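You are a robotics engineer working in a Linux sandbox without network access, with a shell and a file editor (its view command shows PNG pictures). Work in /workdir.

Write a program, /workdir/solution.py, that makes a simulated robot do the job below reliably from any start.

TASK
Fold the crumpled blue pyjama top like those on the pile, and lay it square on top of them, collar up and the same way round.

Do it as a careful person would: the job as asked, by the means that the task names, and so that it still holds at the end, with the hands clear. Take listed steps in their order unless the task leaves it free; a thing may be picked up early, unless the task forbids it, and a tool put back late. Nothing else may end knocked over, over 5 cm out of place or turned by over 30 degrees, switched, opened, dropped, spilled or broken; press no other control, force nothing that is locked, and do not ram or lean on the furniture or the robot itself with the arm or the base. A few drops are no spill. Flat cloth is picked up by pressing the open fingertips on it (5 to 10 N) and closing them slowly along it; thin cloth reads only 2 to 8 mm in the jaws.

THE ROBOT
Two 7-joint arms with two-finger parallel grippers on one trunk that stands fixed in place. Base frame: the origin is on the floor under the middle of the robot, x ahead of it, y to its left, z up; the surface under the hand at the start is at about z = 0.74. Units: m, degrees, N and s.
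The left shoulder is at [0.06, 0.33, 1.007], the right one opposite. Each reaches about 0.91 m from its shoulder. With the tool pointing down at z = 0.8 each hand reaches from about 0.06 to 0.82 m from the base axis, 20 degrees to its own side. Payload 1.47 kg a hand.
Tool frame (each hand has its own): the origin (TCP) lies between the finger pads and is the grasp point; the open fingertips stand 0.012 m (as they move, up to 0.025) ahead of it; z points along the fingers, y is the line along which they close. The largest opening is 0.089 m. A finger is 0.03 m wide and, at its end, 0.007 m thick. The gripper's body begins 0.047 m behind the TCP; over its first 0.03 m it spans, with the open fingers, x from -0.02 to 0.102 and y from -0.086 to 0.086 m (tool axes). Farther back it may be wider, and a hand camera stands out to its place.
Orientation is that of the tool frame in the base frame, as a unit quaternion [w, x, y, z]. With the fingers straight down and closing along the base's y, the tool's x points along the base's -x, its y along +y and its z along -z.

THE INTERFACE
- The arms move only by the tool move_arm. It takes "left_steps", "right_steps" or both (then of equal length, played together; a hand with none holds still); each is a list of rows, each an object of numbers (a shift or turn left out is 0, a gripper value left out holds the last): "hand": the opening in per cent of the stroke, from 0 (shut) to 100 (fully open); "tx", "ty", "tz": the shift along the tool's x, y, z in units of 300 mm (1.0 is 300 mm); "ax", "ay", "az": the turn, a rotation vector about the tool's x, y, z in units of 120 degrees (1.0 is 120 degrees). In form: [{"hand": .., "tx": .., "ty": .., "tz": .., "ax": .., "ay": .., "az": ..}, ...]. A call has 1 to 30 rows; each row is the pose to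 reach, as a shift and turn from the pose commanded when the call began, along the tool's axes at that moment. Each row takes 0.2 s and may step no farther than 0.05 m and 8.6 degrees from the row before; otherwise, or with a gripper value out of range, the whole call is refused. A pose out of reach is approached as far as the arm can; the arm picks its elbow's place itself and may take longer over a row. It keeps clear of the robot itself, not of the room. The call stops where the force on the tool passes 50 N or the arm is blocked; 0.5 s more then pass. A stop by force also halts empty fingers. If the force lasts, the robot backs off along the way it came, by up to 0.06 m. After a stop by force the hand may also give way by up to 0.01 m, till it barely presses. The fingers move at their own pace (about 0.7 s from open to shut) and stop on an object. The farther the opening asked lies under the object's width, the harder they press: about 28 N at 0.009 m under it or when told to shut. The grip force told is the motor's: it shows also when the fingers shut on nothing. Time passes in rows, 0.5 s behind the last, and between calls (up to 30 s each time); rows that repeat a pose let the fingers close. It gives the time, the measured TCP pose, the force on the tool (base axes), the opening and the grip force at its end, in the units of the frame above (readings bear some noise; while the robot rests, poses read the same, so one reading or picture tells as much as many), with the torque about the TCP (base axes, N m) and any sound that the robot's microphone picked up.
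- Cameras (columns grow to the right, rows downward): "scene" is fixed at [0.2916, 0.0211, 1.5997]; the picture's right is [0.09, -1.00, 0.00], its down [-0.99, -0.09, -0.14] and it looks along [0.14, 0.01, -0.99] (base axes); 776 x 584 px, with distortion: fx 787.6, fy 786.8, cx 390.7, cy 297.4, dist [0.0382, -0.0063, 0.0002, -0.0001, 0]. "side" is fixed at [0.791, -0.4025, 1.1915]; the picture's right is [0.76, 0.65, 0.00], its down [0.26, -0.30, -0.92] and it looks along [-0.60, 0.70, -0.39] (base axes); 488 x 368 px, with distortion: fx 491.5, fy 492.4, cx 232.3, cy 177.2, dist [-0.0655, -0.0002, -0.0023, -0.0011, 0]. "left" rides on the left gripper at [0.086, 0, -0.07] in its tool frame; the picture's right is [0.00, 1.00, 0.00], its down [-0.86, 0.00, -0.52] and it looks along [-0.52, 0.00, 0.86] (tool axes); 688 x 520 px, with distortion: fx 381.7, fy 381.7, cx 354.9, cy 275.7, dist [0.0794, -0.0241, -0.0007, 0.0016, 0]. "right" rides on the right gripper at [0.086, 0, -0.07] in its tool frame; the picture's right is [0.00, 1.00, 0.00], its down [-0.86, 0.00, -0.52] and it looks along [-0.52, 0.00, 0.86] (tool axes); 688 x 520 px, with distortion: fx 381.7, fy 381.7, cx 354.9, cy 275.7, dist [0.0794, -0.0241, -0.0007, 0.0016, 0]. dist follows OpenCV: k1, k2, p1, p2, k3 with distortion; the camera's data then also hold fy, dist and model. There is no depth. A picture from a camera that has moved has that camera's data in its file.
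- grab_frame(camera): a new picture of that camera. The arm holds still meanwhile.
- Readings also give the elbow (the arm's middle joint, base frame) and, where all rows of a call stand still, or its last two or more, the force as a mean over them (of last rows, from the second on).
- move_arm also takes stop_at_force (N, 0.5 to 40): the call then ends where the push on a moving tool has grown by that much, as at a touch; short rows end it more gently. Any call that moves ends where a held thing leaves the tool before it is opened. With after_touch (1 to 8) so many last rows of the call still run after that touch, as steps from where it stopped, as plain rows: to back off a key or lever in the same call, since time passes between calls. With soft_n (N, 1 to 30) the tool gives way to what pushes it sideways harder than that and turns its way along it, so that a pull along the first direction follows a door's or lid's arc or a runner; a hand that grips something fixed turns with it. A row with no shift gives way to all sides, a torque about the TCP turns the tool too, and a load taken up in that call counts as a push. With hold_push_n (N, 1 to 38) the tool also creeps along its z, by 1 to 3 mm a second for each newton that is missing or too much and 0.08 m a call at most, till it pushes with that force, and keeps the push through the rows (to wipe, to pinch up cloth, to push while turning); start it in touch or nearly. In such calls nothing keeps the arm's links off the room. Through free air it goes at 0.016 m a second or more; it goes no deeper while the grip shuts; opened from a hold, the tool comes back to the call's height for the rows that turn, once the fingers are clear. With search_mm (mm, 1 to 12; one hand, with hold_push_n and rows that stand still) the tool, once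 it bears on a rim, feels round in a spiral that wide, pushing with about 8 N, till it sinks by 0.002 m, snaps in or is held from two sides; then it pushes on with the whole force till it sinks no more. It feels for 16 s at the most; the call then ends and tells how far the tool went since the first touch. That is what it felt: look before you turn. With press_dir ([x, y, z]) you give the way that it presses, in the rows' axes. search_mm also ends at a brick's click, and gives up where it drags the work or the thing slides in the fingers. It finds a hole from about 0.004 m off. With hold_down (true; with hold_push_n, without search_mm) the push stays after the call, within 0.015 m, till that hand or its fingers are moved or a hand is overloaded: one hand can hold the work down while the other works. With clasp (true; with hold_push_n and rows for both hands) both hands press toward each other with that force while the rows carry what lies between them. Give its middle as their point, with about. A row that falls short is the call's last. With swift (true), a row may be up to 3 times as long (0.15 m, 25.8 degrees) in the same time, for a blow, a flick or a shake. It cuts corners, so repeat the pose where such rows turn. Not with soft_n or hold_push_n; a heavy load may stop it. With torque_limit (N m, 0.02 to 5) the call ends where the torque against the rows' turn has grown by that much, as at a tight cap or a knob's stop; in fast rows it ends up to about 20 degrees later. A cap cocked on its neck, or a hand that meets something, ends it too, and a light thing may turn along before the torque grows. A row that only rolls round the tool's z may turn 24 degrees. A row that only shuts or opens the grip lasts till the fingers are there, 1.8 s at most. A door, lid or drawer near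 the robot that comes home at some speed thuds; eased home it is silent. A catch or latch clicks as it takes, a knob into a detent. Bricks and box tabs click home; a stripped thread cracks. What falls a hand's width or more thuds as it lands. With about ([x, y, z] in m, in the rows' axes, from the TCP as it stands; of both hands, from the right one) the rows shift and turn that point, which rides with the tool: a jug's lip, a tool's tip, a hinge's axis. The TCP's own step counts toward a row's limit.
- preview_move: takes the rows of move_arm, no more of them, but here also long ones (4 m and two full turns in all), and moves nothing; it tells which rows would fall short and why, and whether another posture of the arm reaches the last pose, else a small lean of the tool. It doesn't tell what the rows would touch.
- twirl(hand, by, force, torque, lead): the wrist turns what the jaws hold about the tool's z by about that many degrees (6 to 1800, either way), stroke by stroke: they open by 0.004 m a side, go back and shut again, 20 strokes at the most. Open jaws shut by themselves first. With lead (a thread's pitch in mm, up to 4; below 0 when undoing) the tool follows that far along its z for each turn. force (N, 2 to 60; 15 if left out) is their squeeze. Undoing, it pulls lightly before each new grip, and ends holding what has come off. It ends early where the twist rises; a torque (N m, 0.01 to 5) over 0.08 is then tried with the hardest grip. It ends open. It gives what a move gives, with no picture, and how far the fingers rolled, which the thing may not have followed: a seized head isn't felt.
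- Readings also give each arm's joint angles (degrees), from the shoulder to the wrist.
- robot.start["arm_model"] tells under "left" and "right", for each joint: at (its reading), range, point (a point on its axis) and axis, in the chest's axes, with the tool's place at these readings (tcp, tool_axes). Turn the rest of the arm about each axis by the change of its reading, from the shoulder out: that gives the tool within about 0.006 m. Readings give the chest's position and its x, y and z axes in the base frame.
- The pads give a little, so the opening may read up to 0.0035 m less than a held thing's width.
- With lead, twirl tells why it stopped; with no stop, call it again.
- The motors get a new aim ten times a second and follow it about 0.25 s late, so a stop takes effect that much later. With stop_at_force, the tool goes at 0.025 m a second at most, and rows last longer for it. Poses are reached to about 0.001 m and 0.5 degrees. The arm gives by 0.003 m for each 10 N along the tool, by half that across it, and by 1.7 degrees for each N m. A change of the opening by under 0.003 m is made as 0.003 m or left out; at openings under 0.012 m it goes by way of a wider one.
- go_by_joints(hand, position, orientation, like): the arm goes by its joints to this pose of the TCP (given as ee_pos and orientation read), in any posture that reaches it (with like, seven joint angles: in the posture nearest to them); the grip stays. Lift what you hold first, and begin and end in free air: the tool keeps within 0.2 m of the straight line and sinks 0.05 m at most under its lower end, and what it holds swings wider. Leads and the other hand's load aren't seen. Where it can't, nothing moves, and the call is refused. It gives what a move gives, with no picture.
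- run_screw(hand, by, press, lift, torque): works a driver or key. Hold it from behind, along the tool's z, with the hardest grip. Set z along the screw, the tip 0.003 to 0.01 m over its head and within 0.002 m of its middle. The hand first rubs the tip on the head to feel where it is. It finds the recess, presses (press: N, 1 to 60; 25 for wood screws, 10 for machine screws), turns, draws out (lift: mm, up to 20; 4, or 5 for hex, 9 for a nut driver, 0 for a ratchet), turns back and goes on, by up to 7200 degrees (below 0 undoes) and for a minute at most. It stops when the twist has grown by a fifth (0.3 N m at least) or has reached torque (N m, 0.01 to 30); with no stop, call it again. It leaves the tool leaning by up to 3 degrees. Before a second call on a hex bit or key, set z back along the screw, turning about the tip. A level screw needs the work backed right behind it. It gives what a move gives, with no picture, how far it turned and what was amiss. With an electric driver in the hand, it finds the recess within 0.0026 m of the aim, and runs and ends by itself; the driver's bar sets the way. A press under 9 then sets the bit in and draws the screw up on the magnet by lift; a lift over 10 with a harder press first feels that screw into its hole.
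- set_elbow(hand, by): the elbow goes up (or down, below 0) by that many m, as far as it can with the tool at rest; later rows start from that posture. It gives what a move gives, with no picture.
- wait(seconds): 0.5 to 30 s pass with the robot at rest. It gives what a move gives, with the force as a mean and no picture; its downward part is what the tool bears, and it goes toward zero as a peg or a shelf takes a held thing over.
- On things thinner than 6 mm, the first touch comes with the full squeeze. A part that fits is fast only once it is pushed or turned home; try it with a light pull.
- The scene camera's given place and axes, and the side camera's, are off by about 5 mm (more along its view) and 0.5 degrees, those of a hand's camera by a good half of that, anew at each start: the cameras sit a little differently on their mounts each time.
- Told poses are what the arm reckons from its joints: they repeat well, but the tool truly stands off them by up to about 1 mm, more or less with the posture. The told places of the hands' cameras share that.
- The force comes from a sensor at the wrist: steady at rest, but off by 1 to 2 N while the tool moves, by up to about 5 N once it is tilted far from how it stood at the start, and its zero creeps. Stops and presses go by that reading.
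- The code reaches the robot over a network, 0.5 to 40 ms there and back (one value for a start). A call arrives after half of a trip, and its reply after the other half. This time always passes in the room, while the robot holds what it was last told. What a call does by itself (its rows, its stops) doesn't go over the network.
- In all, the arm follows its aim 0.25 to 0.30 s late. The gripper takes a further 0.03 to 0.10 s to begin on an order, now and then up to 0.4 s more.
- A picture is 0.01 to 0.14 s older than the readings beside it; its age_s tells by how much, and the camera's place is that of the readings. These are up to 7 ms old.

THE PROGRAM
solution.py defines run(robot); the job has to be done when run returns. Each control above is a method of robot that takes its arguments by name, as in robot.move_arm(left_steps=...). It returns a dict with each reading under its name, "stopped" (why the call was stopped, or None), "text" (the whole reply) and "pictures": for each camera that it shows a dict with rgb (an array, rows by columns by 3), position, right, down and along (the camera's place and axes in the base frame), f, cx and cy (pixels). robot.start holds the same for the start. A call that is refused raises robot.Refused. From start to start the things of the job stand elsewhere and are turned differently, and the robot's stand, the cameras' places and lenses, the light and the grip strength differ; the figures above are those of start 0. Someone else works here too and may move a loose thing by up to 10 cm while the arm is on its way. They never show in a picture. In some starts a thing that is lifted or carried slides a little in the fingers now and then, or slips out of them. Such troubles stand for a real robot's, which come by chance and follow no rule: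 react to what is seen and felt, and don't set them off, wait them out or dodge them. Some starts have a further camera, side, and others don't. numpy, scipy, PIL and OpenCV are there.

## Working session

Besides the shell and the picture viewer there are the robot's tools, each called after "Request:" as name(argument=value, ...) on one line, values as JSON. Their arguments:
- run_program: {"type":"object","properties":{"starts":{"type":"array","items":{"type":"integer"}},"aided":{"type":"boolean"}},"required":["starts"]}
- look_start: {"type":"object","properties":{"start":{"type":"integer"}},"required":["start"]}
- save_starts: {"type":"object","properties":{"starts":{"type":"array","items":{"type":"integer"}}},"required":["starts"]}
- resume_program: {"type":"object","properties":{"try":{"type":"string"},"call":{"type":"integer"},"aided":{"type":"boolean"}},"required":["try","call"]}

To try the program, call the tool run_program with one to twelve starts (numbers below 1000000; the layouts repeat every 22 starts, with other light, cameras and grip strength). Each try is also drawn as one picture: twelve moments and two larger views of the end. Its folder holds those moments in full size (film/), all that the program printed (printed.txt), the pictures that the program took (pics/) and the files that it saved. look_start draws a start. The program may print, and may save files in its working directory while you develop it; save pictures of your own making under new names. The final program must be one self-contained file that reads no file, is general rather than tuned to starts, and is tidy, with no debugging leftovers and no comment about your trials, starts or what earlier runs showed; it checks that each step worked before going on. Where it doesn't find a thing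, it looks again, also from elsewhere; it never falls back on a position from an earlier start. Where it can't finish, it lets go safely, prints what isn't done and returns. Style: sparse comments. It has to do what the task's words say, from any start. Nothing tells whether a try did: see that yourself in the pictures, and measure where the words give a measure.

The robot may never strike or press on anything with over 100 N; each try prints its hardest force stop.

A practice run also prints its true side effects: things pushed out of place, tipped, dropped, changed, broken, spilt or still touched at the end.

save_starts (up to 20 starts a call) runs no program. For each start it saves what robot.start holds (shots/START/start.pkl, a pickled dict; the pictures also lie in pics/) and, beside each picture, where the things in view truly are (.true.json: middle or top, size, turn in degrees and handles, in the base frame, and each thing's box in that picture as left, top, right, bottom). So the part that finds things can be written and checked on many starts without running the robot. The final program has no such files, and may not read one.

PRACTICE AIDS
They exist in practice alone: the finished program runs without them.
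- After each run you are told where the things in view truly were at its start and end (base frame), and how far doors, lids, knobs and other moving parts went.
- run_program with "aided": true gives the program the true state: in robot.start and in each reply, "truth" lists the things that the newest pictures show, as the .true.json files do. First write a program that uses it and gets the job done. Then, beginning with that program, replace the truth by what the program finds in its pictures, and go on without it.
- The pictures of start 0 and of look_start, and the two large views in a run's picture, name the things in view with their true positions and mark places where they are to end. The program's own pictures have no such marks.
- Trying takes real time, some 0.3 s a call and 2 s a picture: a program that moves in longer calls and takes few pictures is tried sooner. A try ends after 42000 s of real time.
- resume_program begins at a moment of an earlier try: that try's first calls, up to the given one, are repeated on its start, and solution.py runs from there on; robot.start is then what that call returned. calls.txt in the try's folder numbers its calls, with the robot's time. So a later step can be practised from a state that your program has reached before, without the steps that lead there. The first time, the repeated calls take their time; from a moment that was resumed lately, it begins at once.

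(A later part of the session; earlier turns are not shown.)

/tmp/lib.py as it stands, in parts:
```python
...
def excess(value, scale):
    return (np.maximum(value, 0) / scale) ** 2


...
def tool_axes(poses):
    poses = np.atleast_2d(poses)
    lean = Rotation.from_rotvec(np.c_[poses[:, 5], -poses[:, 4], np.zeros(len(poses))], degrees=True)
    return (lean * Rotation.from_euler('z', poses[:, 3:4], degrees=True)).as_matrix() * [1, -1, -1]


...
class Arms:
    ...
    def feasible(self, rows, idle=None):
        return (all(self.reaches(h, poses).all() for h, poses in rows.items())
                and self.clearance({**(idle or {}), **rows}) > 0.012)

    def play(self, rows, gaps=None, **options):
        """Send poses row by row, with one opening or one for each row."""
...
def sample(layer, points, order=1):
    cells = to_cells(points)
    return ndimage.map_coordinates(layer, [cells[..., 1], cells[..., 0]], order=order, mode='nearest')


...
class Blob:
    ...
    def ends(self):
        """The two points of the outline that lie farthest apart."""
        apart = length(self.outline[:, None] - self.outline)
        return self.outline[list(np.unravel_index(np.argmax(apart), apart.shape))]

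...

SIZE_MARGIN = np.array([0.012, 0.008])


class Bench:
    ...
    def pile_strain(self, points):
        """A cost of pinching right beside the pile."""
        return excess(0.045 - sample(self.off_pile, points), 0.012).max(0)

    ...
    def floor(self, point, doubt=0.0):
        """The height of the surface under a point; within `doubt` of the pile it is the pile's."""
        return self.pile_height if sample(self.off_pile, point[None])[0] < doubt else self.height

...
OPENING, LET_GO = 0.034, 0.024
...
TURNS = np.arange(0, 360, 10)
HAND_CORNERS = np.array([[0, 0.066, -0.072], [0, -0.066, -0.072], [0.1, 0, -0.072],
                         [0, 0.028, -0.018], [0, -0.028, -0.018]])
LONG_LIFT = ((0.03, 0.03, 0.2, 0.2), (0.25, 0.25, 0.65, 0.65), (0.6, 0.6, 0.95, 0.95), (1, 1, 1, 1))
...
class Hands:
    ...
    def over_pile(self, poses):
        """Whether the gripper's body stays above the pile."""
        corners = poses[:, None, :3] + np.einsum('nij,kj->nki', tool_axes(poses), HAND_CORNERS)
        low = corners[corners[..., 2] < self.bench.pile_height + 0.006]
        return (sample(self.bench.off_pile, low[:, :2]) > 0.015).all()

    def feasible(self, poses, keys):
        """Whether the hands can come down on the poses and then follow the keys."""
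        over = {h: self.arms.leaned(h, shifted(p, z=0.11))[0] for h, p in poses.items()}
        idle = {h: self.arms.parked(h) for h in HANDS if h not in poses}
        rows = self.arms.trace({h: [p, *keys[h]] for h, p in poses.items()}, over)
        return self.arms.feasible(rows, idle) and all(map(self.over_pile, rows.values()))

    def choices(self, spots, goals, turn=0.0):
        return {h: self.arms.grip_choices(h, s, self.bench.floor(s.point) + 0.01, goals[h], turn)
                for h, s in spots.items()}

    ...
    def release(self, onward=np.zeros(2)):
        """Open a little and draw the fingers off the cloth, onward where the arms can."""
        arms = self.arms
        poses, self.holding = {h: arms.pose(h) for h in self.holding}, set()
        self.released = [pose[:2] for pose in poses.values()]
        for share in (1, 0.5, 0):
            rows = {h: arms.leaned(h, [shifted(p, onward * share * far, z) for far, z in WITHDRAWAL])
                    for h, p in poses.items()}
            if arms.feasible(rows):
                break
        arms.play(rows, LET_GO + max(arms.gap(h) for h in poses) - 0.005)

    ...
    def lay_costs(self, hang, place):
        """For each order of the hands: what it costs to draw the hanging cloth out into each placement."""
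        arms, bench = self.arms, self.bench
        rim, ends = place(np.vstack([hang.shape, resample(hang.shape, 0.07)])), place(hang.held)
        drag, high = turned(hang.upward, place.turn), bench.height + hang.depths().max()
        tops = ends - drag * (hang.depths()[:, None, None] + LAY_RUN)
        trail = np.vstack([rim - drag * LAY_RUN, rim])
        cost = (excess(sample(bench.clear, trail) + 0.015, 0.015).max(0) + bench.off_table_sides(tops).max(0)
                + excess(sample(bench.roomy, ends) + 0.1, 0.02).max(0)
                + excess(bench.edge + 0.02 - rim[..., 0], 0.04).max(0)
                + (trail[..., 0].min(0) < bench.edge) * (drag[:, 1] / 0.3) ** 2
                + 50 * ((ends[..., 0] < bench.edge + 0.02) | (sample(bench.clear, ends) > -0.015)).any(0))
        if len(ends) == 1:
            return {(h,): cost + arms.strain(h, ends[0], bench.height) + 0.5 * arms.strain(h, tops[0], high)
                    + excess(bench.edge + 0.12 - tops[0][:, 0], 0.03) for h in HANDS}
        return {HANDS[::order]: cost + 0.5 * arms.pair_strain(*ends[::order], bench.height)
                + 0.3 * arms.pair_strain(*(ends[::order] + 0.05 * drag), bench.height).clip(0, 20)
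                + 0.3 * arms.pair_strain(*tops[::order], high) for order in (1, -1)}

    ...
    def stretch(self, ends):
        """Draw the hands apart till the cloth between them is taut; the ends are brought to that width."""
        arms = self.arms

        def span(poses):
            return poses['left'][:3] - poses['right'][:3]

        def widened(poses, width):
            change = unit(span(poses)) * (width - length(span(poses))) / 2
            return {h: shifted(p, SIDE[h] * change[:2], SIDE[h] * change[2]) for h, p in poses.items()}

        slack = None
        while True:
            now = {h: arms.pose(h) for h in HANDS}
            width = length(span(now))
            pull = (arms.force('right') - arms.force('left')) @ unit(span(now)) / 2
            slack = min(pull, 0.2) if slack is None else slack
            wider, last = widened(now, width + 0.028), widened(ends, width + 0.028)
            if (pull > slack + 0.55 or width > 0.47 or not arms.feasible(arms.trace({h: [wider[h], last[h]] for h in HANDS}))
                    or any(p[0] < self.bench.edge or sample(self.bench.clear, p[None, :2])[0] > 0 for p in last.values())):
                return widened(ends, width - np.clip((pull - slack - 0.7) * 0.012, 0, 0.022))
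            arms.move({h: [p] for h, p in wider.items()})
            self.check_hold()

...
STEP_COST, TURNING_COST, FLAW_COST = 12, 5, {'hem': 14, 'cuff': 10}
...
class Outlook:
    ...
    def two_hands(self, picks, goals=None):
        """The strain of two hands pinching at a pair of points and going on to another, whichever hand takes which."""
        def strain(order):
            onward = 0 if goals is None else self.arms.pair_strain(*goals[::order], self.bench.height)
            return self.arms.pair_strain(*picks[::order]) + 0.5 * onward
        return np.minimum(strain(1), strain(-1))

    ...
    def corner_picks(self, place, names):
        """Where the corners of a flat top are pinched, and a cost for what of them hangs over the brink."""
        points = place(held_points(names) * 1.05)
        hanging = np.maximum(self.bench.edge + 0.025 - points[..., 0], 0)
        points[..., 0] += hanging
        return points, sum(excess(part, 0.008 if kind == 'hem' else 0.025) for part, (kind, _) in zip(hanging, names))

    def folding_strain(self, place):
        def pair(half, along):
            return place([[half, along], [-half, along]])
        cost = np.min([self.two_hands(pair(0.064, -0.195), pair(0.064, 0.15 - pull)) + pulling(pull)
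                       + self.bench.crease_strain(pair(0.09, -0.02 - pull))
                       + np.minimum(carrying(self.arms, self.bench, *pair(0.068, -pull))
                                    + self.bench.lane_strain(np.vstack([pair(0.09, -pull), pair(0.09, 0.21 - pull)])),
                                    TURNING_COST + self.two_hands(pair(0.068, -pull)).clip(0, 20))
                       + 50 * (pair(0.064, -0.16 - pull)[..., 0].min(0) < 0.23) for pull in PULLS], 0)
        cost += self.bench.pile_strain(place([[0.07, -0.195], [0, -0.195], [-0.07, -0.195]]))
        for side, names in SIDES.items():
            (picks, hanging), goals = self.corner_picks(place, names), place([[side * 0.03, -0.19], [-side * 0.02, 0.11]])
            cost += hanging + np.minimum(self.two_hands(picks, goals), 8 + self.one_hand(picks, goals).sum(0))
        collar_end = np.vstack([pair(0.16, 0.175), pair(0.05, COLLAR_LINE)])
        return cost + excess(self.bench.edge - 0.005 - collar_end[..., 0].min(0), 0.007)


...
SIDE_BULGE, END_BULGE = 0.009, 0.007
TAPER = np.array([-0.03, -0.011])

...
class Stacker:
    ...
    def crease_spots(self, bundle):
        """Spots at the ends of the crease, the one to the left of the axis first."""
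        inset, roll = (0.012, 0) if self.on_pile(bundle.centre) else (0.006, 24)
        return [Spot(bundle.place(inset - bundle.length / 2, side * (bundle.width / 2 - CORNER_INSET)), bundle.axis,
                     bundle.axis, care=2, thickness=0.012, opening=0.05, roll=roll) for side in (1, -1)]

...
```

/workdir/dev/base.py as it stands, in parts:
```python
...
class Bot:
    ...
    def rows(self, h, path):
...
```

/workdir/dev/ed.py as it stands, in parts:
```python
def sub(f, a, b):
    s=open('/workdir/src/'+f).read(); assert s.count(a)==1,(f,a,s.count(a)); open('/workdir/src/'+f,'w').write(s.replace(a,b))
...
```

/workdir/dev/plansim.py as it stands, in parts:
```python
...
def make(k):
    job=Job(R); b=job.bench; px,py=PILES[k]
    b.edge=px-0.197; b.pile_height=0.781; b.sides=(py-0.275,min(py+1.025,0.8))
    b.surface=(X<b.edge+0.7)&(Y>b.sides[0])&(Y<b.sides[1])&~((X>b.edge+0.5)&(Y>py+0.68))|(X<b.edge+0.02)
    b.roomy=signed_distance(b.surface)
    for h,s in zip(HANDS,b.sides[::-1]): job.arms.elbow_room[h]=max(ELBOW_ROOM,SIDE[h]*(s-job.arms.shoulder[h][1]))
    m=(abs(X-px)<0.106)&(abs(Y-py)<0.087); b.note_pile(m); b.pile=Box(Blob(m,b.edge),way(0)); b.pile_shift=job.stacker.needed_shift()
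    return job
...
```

View /workdir/view/a.png

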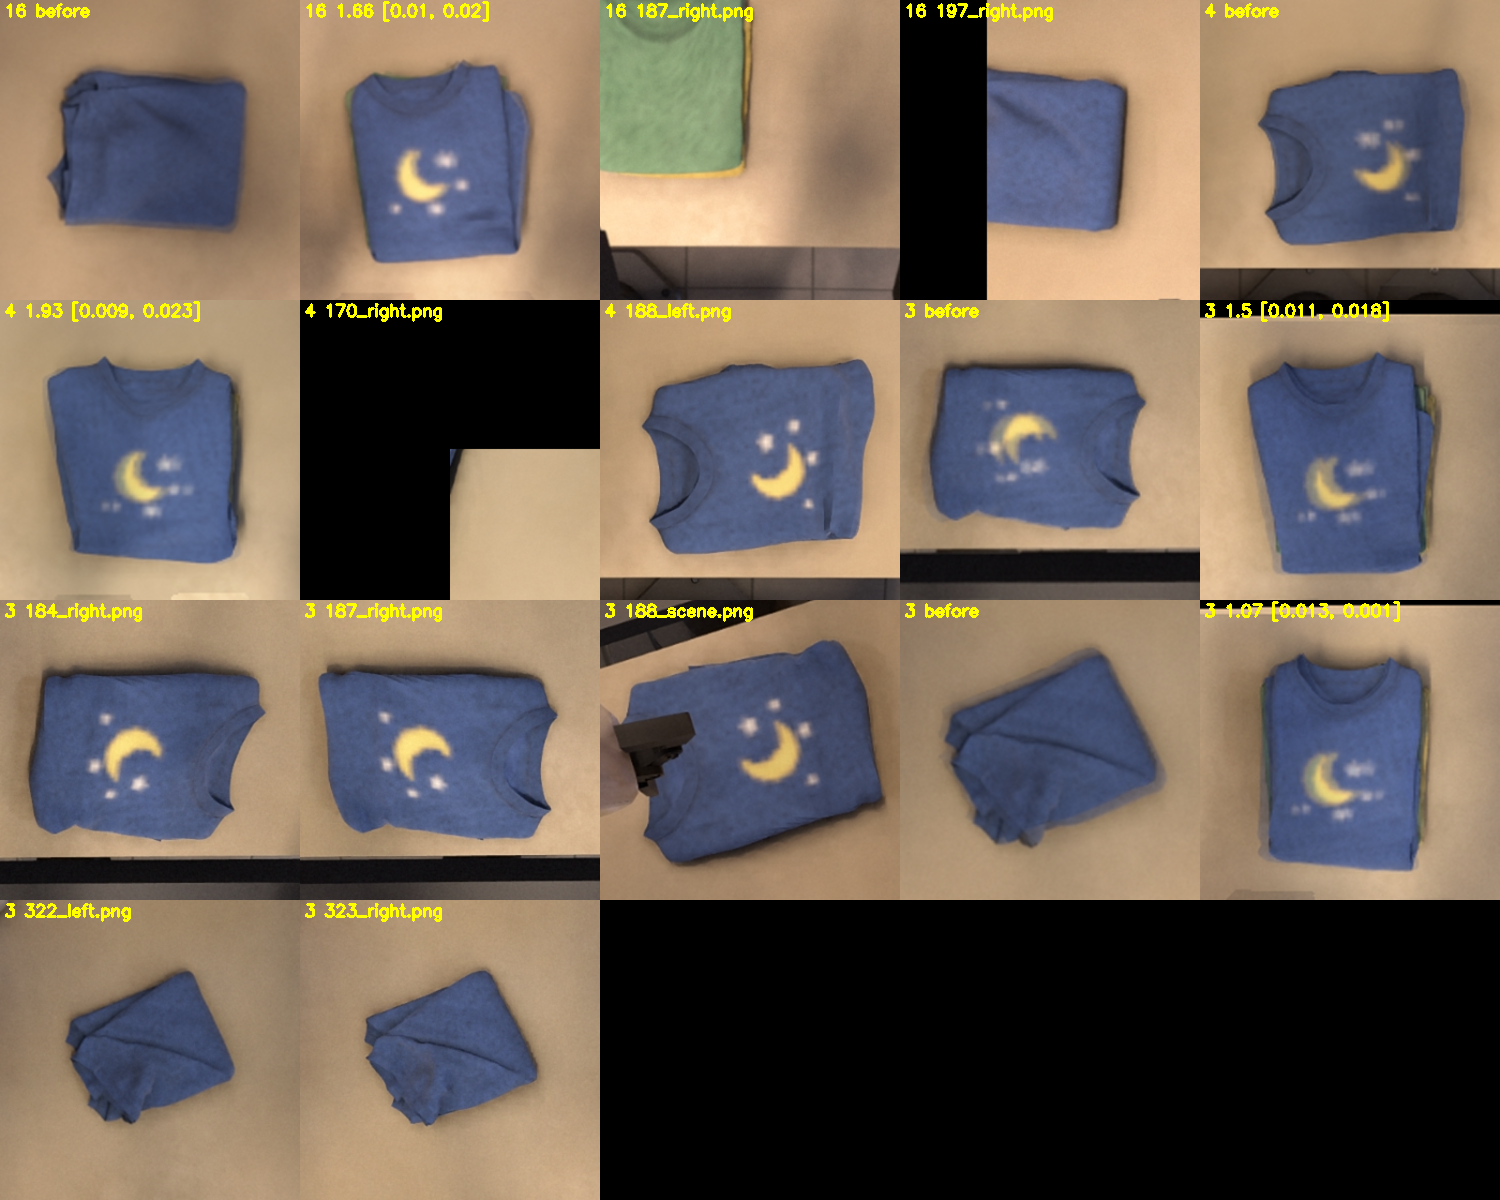

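View /workdir/view/b.png

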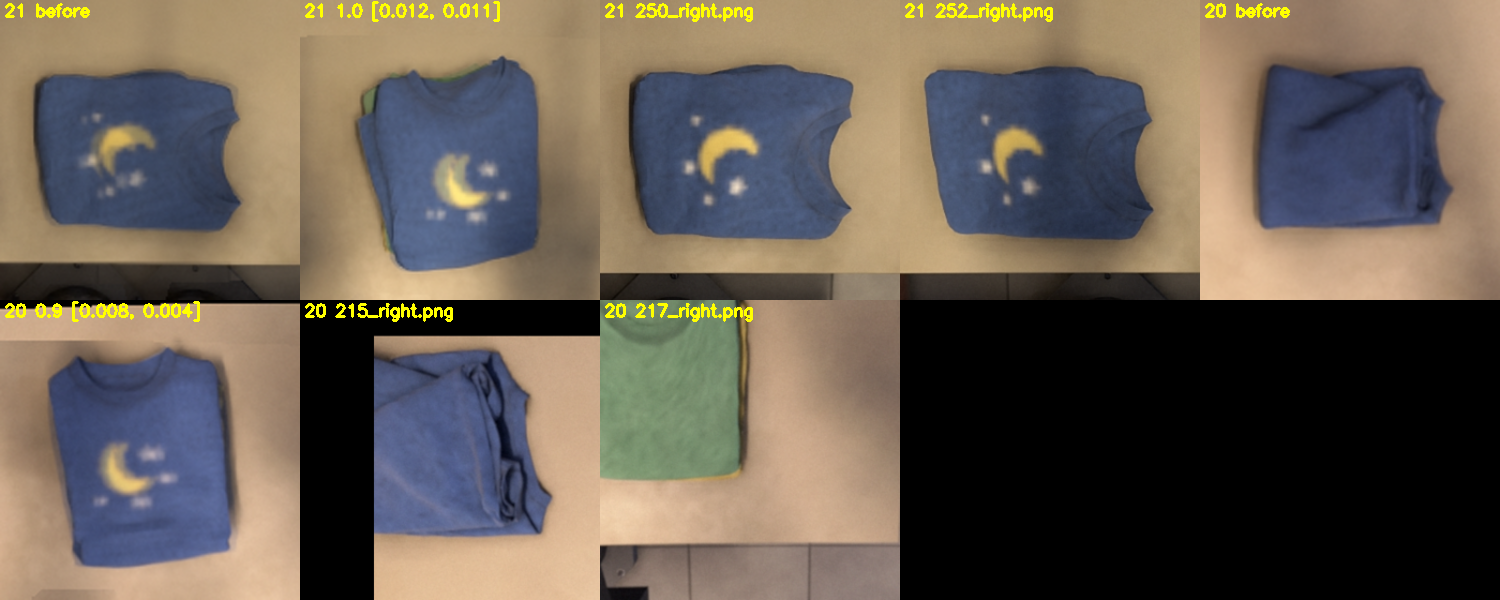

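View /workdir/runs/016_start12/film.png

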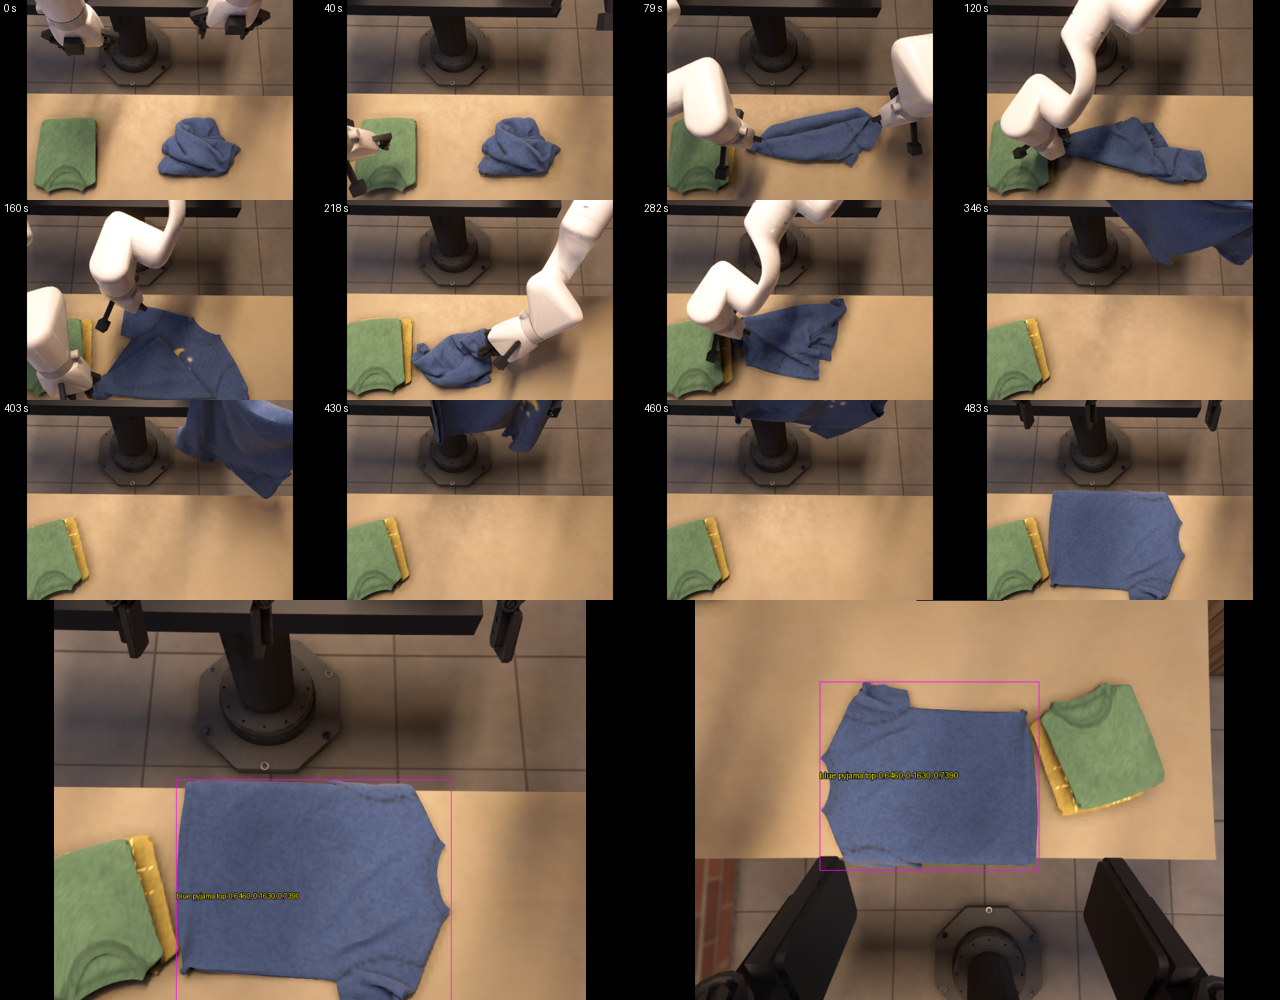

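```bash
cd /workdir; cat dev/maps.py; python dev/maps.py runs/016_start12 act 6 view/a.png; grep -n "STOP" runs/016_start12/log.txt | cut -c1-260 | head; grep -n "truth" runs/016_start12/log.txt | head -2 | cut -c1-600
```

```text
import sys, glob, cv2, numpy as np
d = sys.argv[1]
pat = sys.argv[2] if len(sys.argv) > 2 else 'act'
cols = int(sys.argv[3]) if len(sys.argv) > 3 else 4
fs = sorted(glob.glob(d + '/m*_act.png'))
last = sorted(glob.glob(d + '/m*_blue.png'))[-1]
if not fs or last > fs[-1]: fs.append(last)
if pat != 'act': fs = sorted(glob.glob(d + f'/m*_{pat}.png'))
ims = []
for f in fs:
    im = cv2.imread(f)[30:430, 20:440].copy()
    cv2.putText(im, f.split('/')[-1][:3], (3, 16), 0, 0.55, (255, 255, 255), 2)
    ims.append(im)
while len(ims) % cols: ims.append(ims[0] * 0)
cv2.imwrite('view/a.png' if len(sys.argv) < 5 else sys.argv[4], np.vstack([np.hstack(ims[i:i + cols]) for i in range(0, len(ims), cols)]))
10:   #11 20.3s r65 move29 L [0.686, 0.475, 0.765] F[-0.2, -0.2, 0.4] g0.0 q[-9, 47, -5, 81, 4, 51, -2] STOP stopped in row 12 (left hand): the force on the tool changed by as much as was asked; the commanded pose now lies on the row's line, as far along as th
19:   #20 38.5s r115 move29 R [0.705, -0.117, 0.806] F[0.1, -0.3, 0.0] g0.0 q[19, 52, -2, 65, 1, 62, -1] STOP stopped in row 17 (right hand): the force on the tool changed by as much as was asked; the commanded pose now lies on the row's line, as far along as 
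139:   #120 211.9s r3447 move1 L [0.85, -0.022, 1.085] F[-0.1, 0.2, 0.0] g4.5 q[4, 57, 36, 51, 27, 17, -49] R [0.501, -0.037, 1.144] F[-0.2, -0.3, 0.0] g0.0 q[45, -2, -6, 95, -12, 71, -10] STOP stopped in row 1 (right hand): the held thing left the tool; the c
6:   truth {'centre': [0.685, 0.281, 0.766], 'corners': [[0.759, 0.169, 0.747], [0.745, 0.379, 0.748], [0.586, 0.343, 0.745], [0.605, 0.221, 0.771]], 'top_z': 0.813, 'own_corners': [[0.701, 0.271, 0.741], [0.682, 0.335, 0.741], [0.669, 0.375, 0.745], [0.731, 0.194, 0.741]], 'lies_open': 0.24, 'neck': [0.713, 0.393, 0.741]}
25:   truth {'centre': [0.685, 0.281, 0.766], 'corners': [[0.759, 0.169, 0.747], [0.745, 0.379, 0.748], [0.586, 0.343, 0.745], [0.605, 0.221, 0.771]], 'top_z': 0.813, 'own_corners': [[0.701, 0.271, 0.741], [0.682, 0.335, 0.741], [0.669, 0.375, 0.745], [0.731, 0.194, 0.741]], 'lies_open': 0.24, 'neck': [0.713, 0.393, 0.741]}
```

View /workdir/view/a.png

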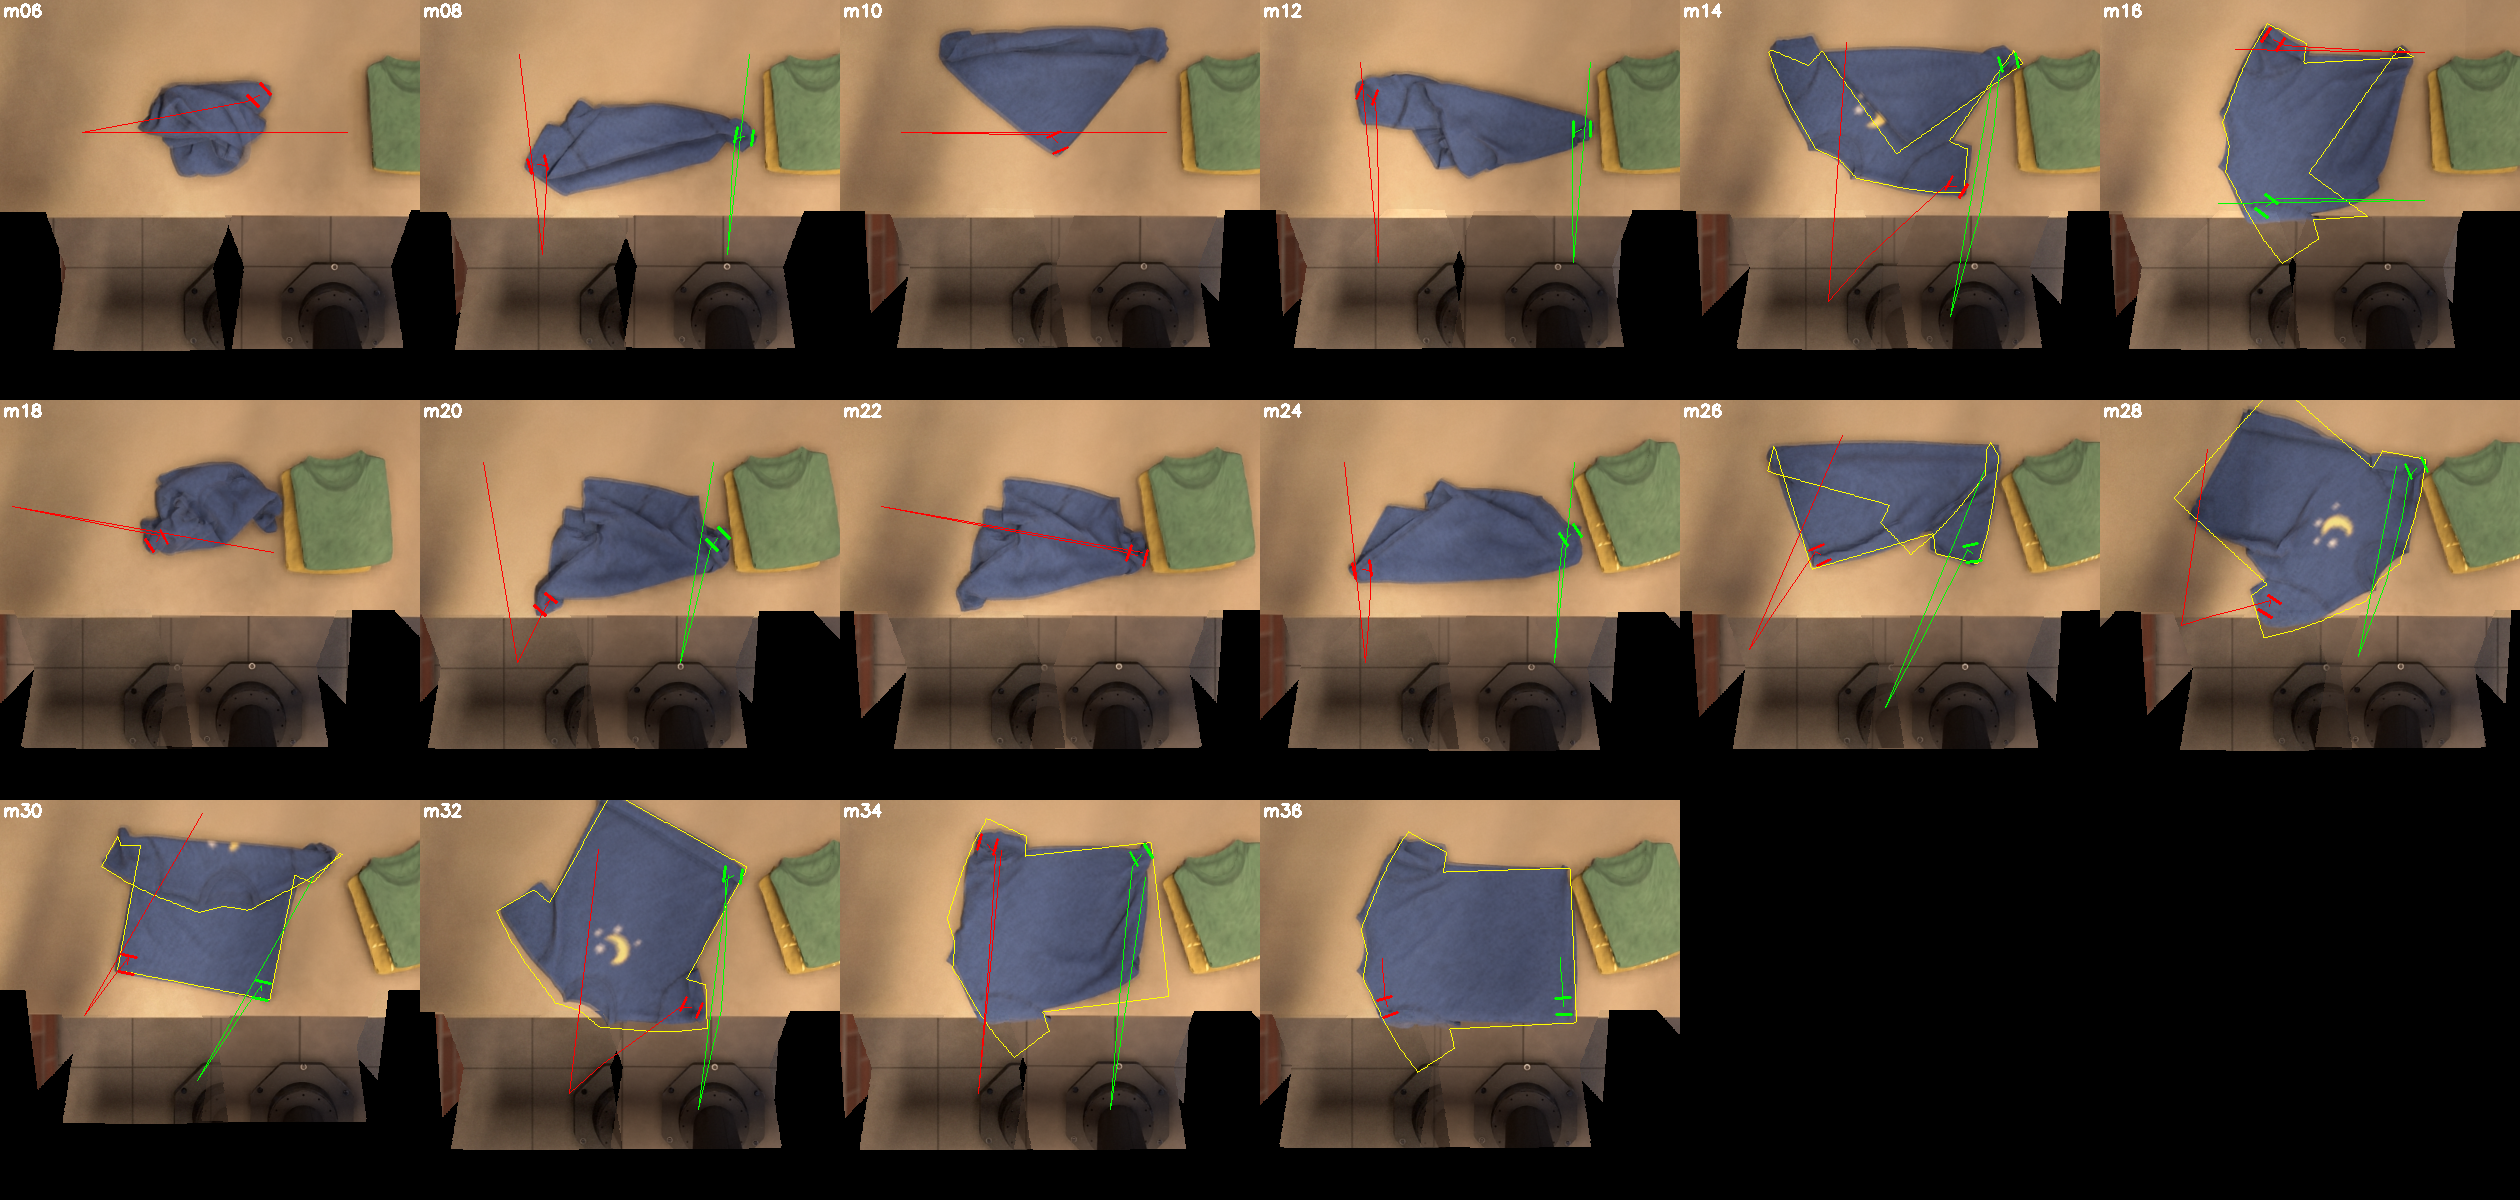

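```bash
cd /workdir; cat dev/ed.py; python - <<'E'
import sys; sys.path.insert(0,'dev')
from ed import *
# margins to the pile
sub('f_hands.py','''        """Whether the gripper's body stays above the pile."""
        corners = poses[:, None, :3] + np.einsum('nij,kj->nki', tool_axes(poses), HAND_CORNERS)
        low = corners[corners[..., 2] < self.bench.pile_height + 0.006]
        return (sample(self.bench.off_pile, low[:, :2]) > 0.015).all()
''','''        """Whether the fingers and the gripper's body stay above the pile or well beside it."""
        corners = poses[:, None, :3] + np.einsum('nij,kj->nki', tool_axes(poses), HAND_CORNERS)
        return all((sample(self.bench.off_pile, points[points[..., 2] < self.bench.pile_height + 0.006][:, :2]) > room).all()
                   for points, room in ((corners, 0.02), (poses[:, :3], PILE_ROOM)))
''')
sub('f_hands.py','''HAND_CORNERS = np.array([[0, 0.066, -0.072], [0, -0.066, -0.072], [0.1, 0, -0.072],
                         [0, 0.028, -0.018], [0, -0.028, -0.018]])''','''HAND_CORNERS = np.array([[0, 0.066, -0.072], [0, -0.066, -0.072], [0.1, 0, -0.072],
                         [0, 0.032, -0.03], [0, -0.032, -0.03]])''')
sub('e_eyes.py','''SIZE_MARGIN = np.array([0.012, 0.008])
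''','''SIZE_MARGIN = np.array([0.012, 0.008])
PILE_ROOM = 0.046
''')
sub('e_eyes.py','''excess(0.045 - sample(self.off_pile, points), 0.012).max(0)''','''excess(PILE_ROOM + 0.02 - sample(self.off_pile, points), 0.01).max(0)''')
sub('f_hands.py','''            if arms.feasible(rows):
                break
        arms.play(rows, LET_GO''','''            if arms.feasible(rows) and all(map(self.over_pile, rows.values())):
                break
        arms.play(rows, LET_GO''')
sub('f_hands.py','''                + 50 * ((ends[..., 0] < bench.edge + 0.02) | (sample(bench.clear, ends) > -0.015)).any(0))''',
'''                + bench.pile_strain(np.vstack([ends, ends + 0.02 * drag]))
                + 50 * ((ends[..., 0] < bench.edge + 0.02) | (sample(bench.clear, ends) > -0.015)).any(0))''')
sub('f_hands.py','''                    or any(p[0] < self.bench.edge or sample(self.bench.clear, p[None, :2])[0] > 0 for p in last.values())):''',
'''                    or not all(p[0] > self.bench.edge and self.over_pile(p[None]) for p in last.values())):''')
# a spot knows its floor
sub('f_hands.py','''self.bench.floor(s.point) + 0.01, goals[h], turn)''','''self.bench.floor(s.point, 0.012) + 0.01, goals[h], turn)''')
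sub('g_spread.py','''TURNING_COST + self.two_hands(pair(0.068, -pull)).clip(0, 20))''','''STEP_COST + TURNING_COST + self.two_hands(pair(0.068, -pull)).clip(0, 20))''')
sub('g_spread.py','''        return points, sum(excess(part, 0.008 if kind == 'hem' else 0.025) for part, (kind, _) in zip(hanging, names))''',
'''        return points, self.bench.pile_strain(points) + sum(
            excess(part, 0.008 if kind == 'hem' else 0.025) for part, (kind, _) in zip(hanging, names))''')
sub('g_spread.py','''and a cost for what of them hangs over the brink."""''','''and a cost if they hang over the brink or lie by the pile."""''')
sub('h_fold.py','TAPER = np.array([-0.03, -0.011])','TAPER = np.array([-0.029, -0.018])')
sub('i_stack.py','care=2, thickness=0.012','care=6, thickness=0.012')
E
sed -i 's/job=Job(R); b=job.bench; px,py=PILES\[k\]/job=Job(R); b=job.bench; px,py=PILES[k]; AW=float(os.environ.get("AW",0))/; s/m=(abs(X-px)<0.106)&(abs(Y-py)<0.087)/m=(abs(X-px)<0.106)\&(abs(Y-py+AW)<0.087)/' dev/plansim.py
./build.sh /tmp/lib.py; (timeout 400 python dev/plansim.py 12,11,14,1,7 > /tmp/p1.txt 2>&1 & AW=0.1 timeout 400 python dev/plansim.py 12,11,14,1,7 > /tmp/p2.txt 2>&1; wait); sed 's/np.float64//g' /tmp/p1.txt | cut -c1-260; echo; sed 's/np.float64//g' /tmp/p2.txt | cut -c1-260
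```

```text
def sub(f, a, b):
    s=open('/workdir/src/'+f).read(); assert s.count(a)==1,(f,a,s.count(a)); open('/workdir/src/'+f,'w').write(s.replace(a,b))
def between(f, a, b, new):
    s=open('/workdir/src/'+f).read(); i=s.index(a); j=s.index(b,i) if b else len(s); open('/workdir/src/'+f,'w').write(s[:i]+new+s[j:])
L12 f0 C[0.73, 0.28]@-0 -124-> Hfu[0.69, 0.26]@150 -110-> Sdn[0.63, 0.21]@90 | side 4.7 side 0.7 half 9.4 pull 0.06 carry [0.7, -0.12] 4.9
L12 f1 C[0.73, 0.28]@-0 -124-> Hdn[0.69, 0.26]@150 -113-> Sfu[0.66, 0.25]@80 -110-> Sdn[0.61, 0.26]@90 -91-> Sdn[0.66, 0.22]@90 | side 7.5 side 0.7 half 10.2 pull 0.12 carry [0.7, -0.12] 9.8
L11 f0 C[0.64, 0.3]@-0 -68-> Hfu[0.6, 0.26]@160 -68-> Sdn[0.58, 0.31]@80 | side 1.5 side 0.4 half 7.6 pull 0.18 carry [0.6, -0.07] 6.0
L11 f1 C[0.64, 0.3]@-0 -68-> Hdn[0.6, 0.26]@160 | side ONE [(0.1), (0.4)] side 2.9 half 9.4 pull 0.00 carry [0.6, -0.07] 2.4
L14 f0 C[0.64, 0.26]@-0 -62-> Hfu[0.62, 0.22]@160 -65-> Sdn[0.58, 0.27]@80 | side 1.6 side 0.4 half 5.3 pull 0.12 carry [0.6, -0.12] 3.7
L14 f1 C[0.64, 0.26]@-0 -62-> Hdn[0.62, 0.22]@160 | side ONE [(0.0), (0.7)] side 2.1 half 10.5 pull 0.00 carry [0.6, -0.12] 2.6
L1 f0 C[0.59, 0.3]@-0 -56-> Hfu[0.57, 0.26]@160 -61-> Sdn[0.56, 0.29]@90 | side 1.4 side 0.6 half 5.5 pull 0.12 carry [0.55, -0.07] 6.0
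L1 f1 C[0.59, 0.3]@-0 -56-> Hdn[0.57, 0.26]@160 | side ONE [(0.1), (0.1)] side 1.4 half 4.0 pull 0.00 carry [0.55, -0.07] 2.3
L7 f0 C[0.66, 0.14]@-0 -59-> Hfu[0.63, 0.18]@150 -62-> Sdn[0.58, 0.17]@80 | side 1.8 side 0.6 half 3.5 pull 0.00 carry [0.6, -0.22] 3.7
L7 f1 C[0.66, 0.14]@-0 -59-> Hdn[0.63, 0.18]@150 | side ONE [(0.1), (1.2)] side 1.0 half 7.6 pull 0.00 carry [0.6, -0.22] 2.6

L12 f0 C[0.73, 0.16]@-0 -112-> Hfu[0.69, 0.2]@150 -96-> Sdn[0.63, 0.13]@90 | side 4.4 side 0.8 half 8.8 pull 0.12 carry [0.69, 0.1] 15.7
L12 f1 C[0.73, 0.16]@-0 -112-> Hdn[0.69, 0.2]@150 -101-> Sfu[0.66, 0.15]@80 -100-> Sdn[0.61, 0.16]@90 -80-> Sdn[0.66, 0.14]@90 | side 5.8 side 0.8 half 10.8 pull 0.00 carry [0.69, 0.1] 16.8
L11 f0 C[0.64, 0.2]@-0 -60-> Hfu[0.63, 0.2]@150 -62-> Sdn[0.58, 0.21]@80 | side 1.5 side 0.5 half 5.2 pull 0.12 carry [0.6, -0.17] 4.0
L11 f1 C[0.64, 0.2]@-0 -60-> Hdn[0.63, 0.2]@150 | side ONE [(0.1), (1.2)] side 1.2 half 7.3 pull 0.00 carry [0.6, -0.17] 2.6
L14 f0 C[0.66, 0.14]@-0 -59-> Hfu[0.63, 0.18]@150 -62-> Sdn[0.58, 0.17]@80 | side 1.8 side 0.6 half 3.5 pull 0.00 carry [0.6, -0.22] 3.7
L14 f1 C[0.66, 0.14]@-0 -59-> Hdn[0.63, 0.18]@150 | side ONE [(0.1), (1.2)] side 1.0 half 7.6 pull 0.00 carry [0.6, -0.22] 2.6
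L1 f0 C[0.61, 0.2]@-0 -53-> Hfu[0.58, 0.2]@150 -58-> Sdn[0.55, 0.21]@80 | side 0.8 side 0.5 half 4.9 pull 0.12 carry [0.48, 0.12] 14.6
L1 f1 C[0.61, 0.2]@-0 -53-> Hdn[0.58, 0.2]@150 | side ONE [(0.1), (0.3)] side 0.6 half 4.5 pull 0.00 carry [0.55, -0.17] 2.2
L7 f0 C[0.66, 0.04]@-0 -56-> Hfu[0.62, 0.16]@160 -60-> Sdn[0.61, 0.09]@100 | side 2.2 side 1.1 half 9.6 pull 0.00 carry [0.6, -0.32] 5.8
L7 f1 C[0.66, 0.04]@-0 -56-> Hdn[0.62, 0.16]@160 | side ONE [(0.0), (0.8)] side 1.2 half 10.5 pull 0.00 carry [0.6, -0.32] 4.7
```

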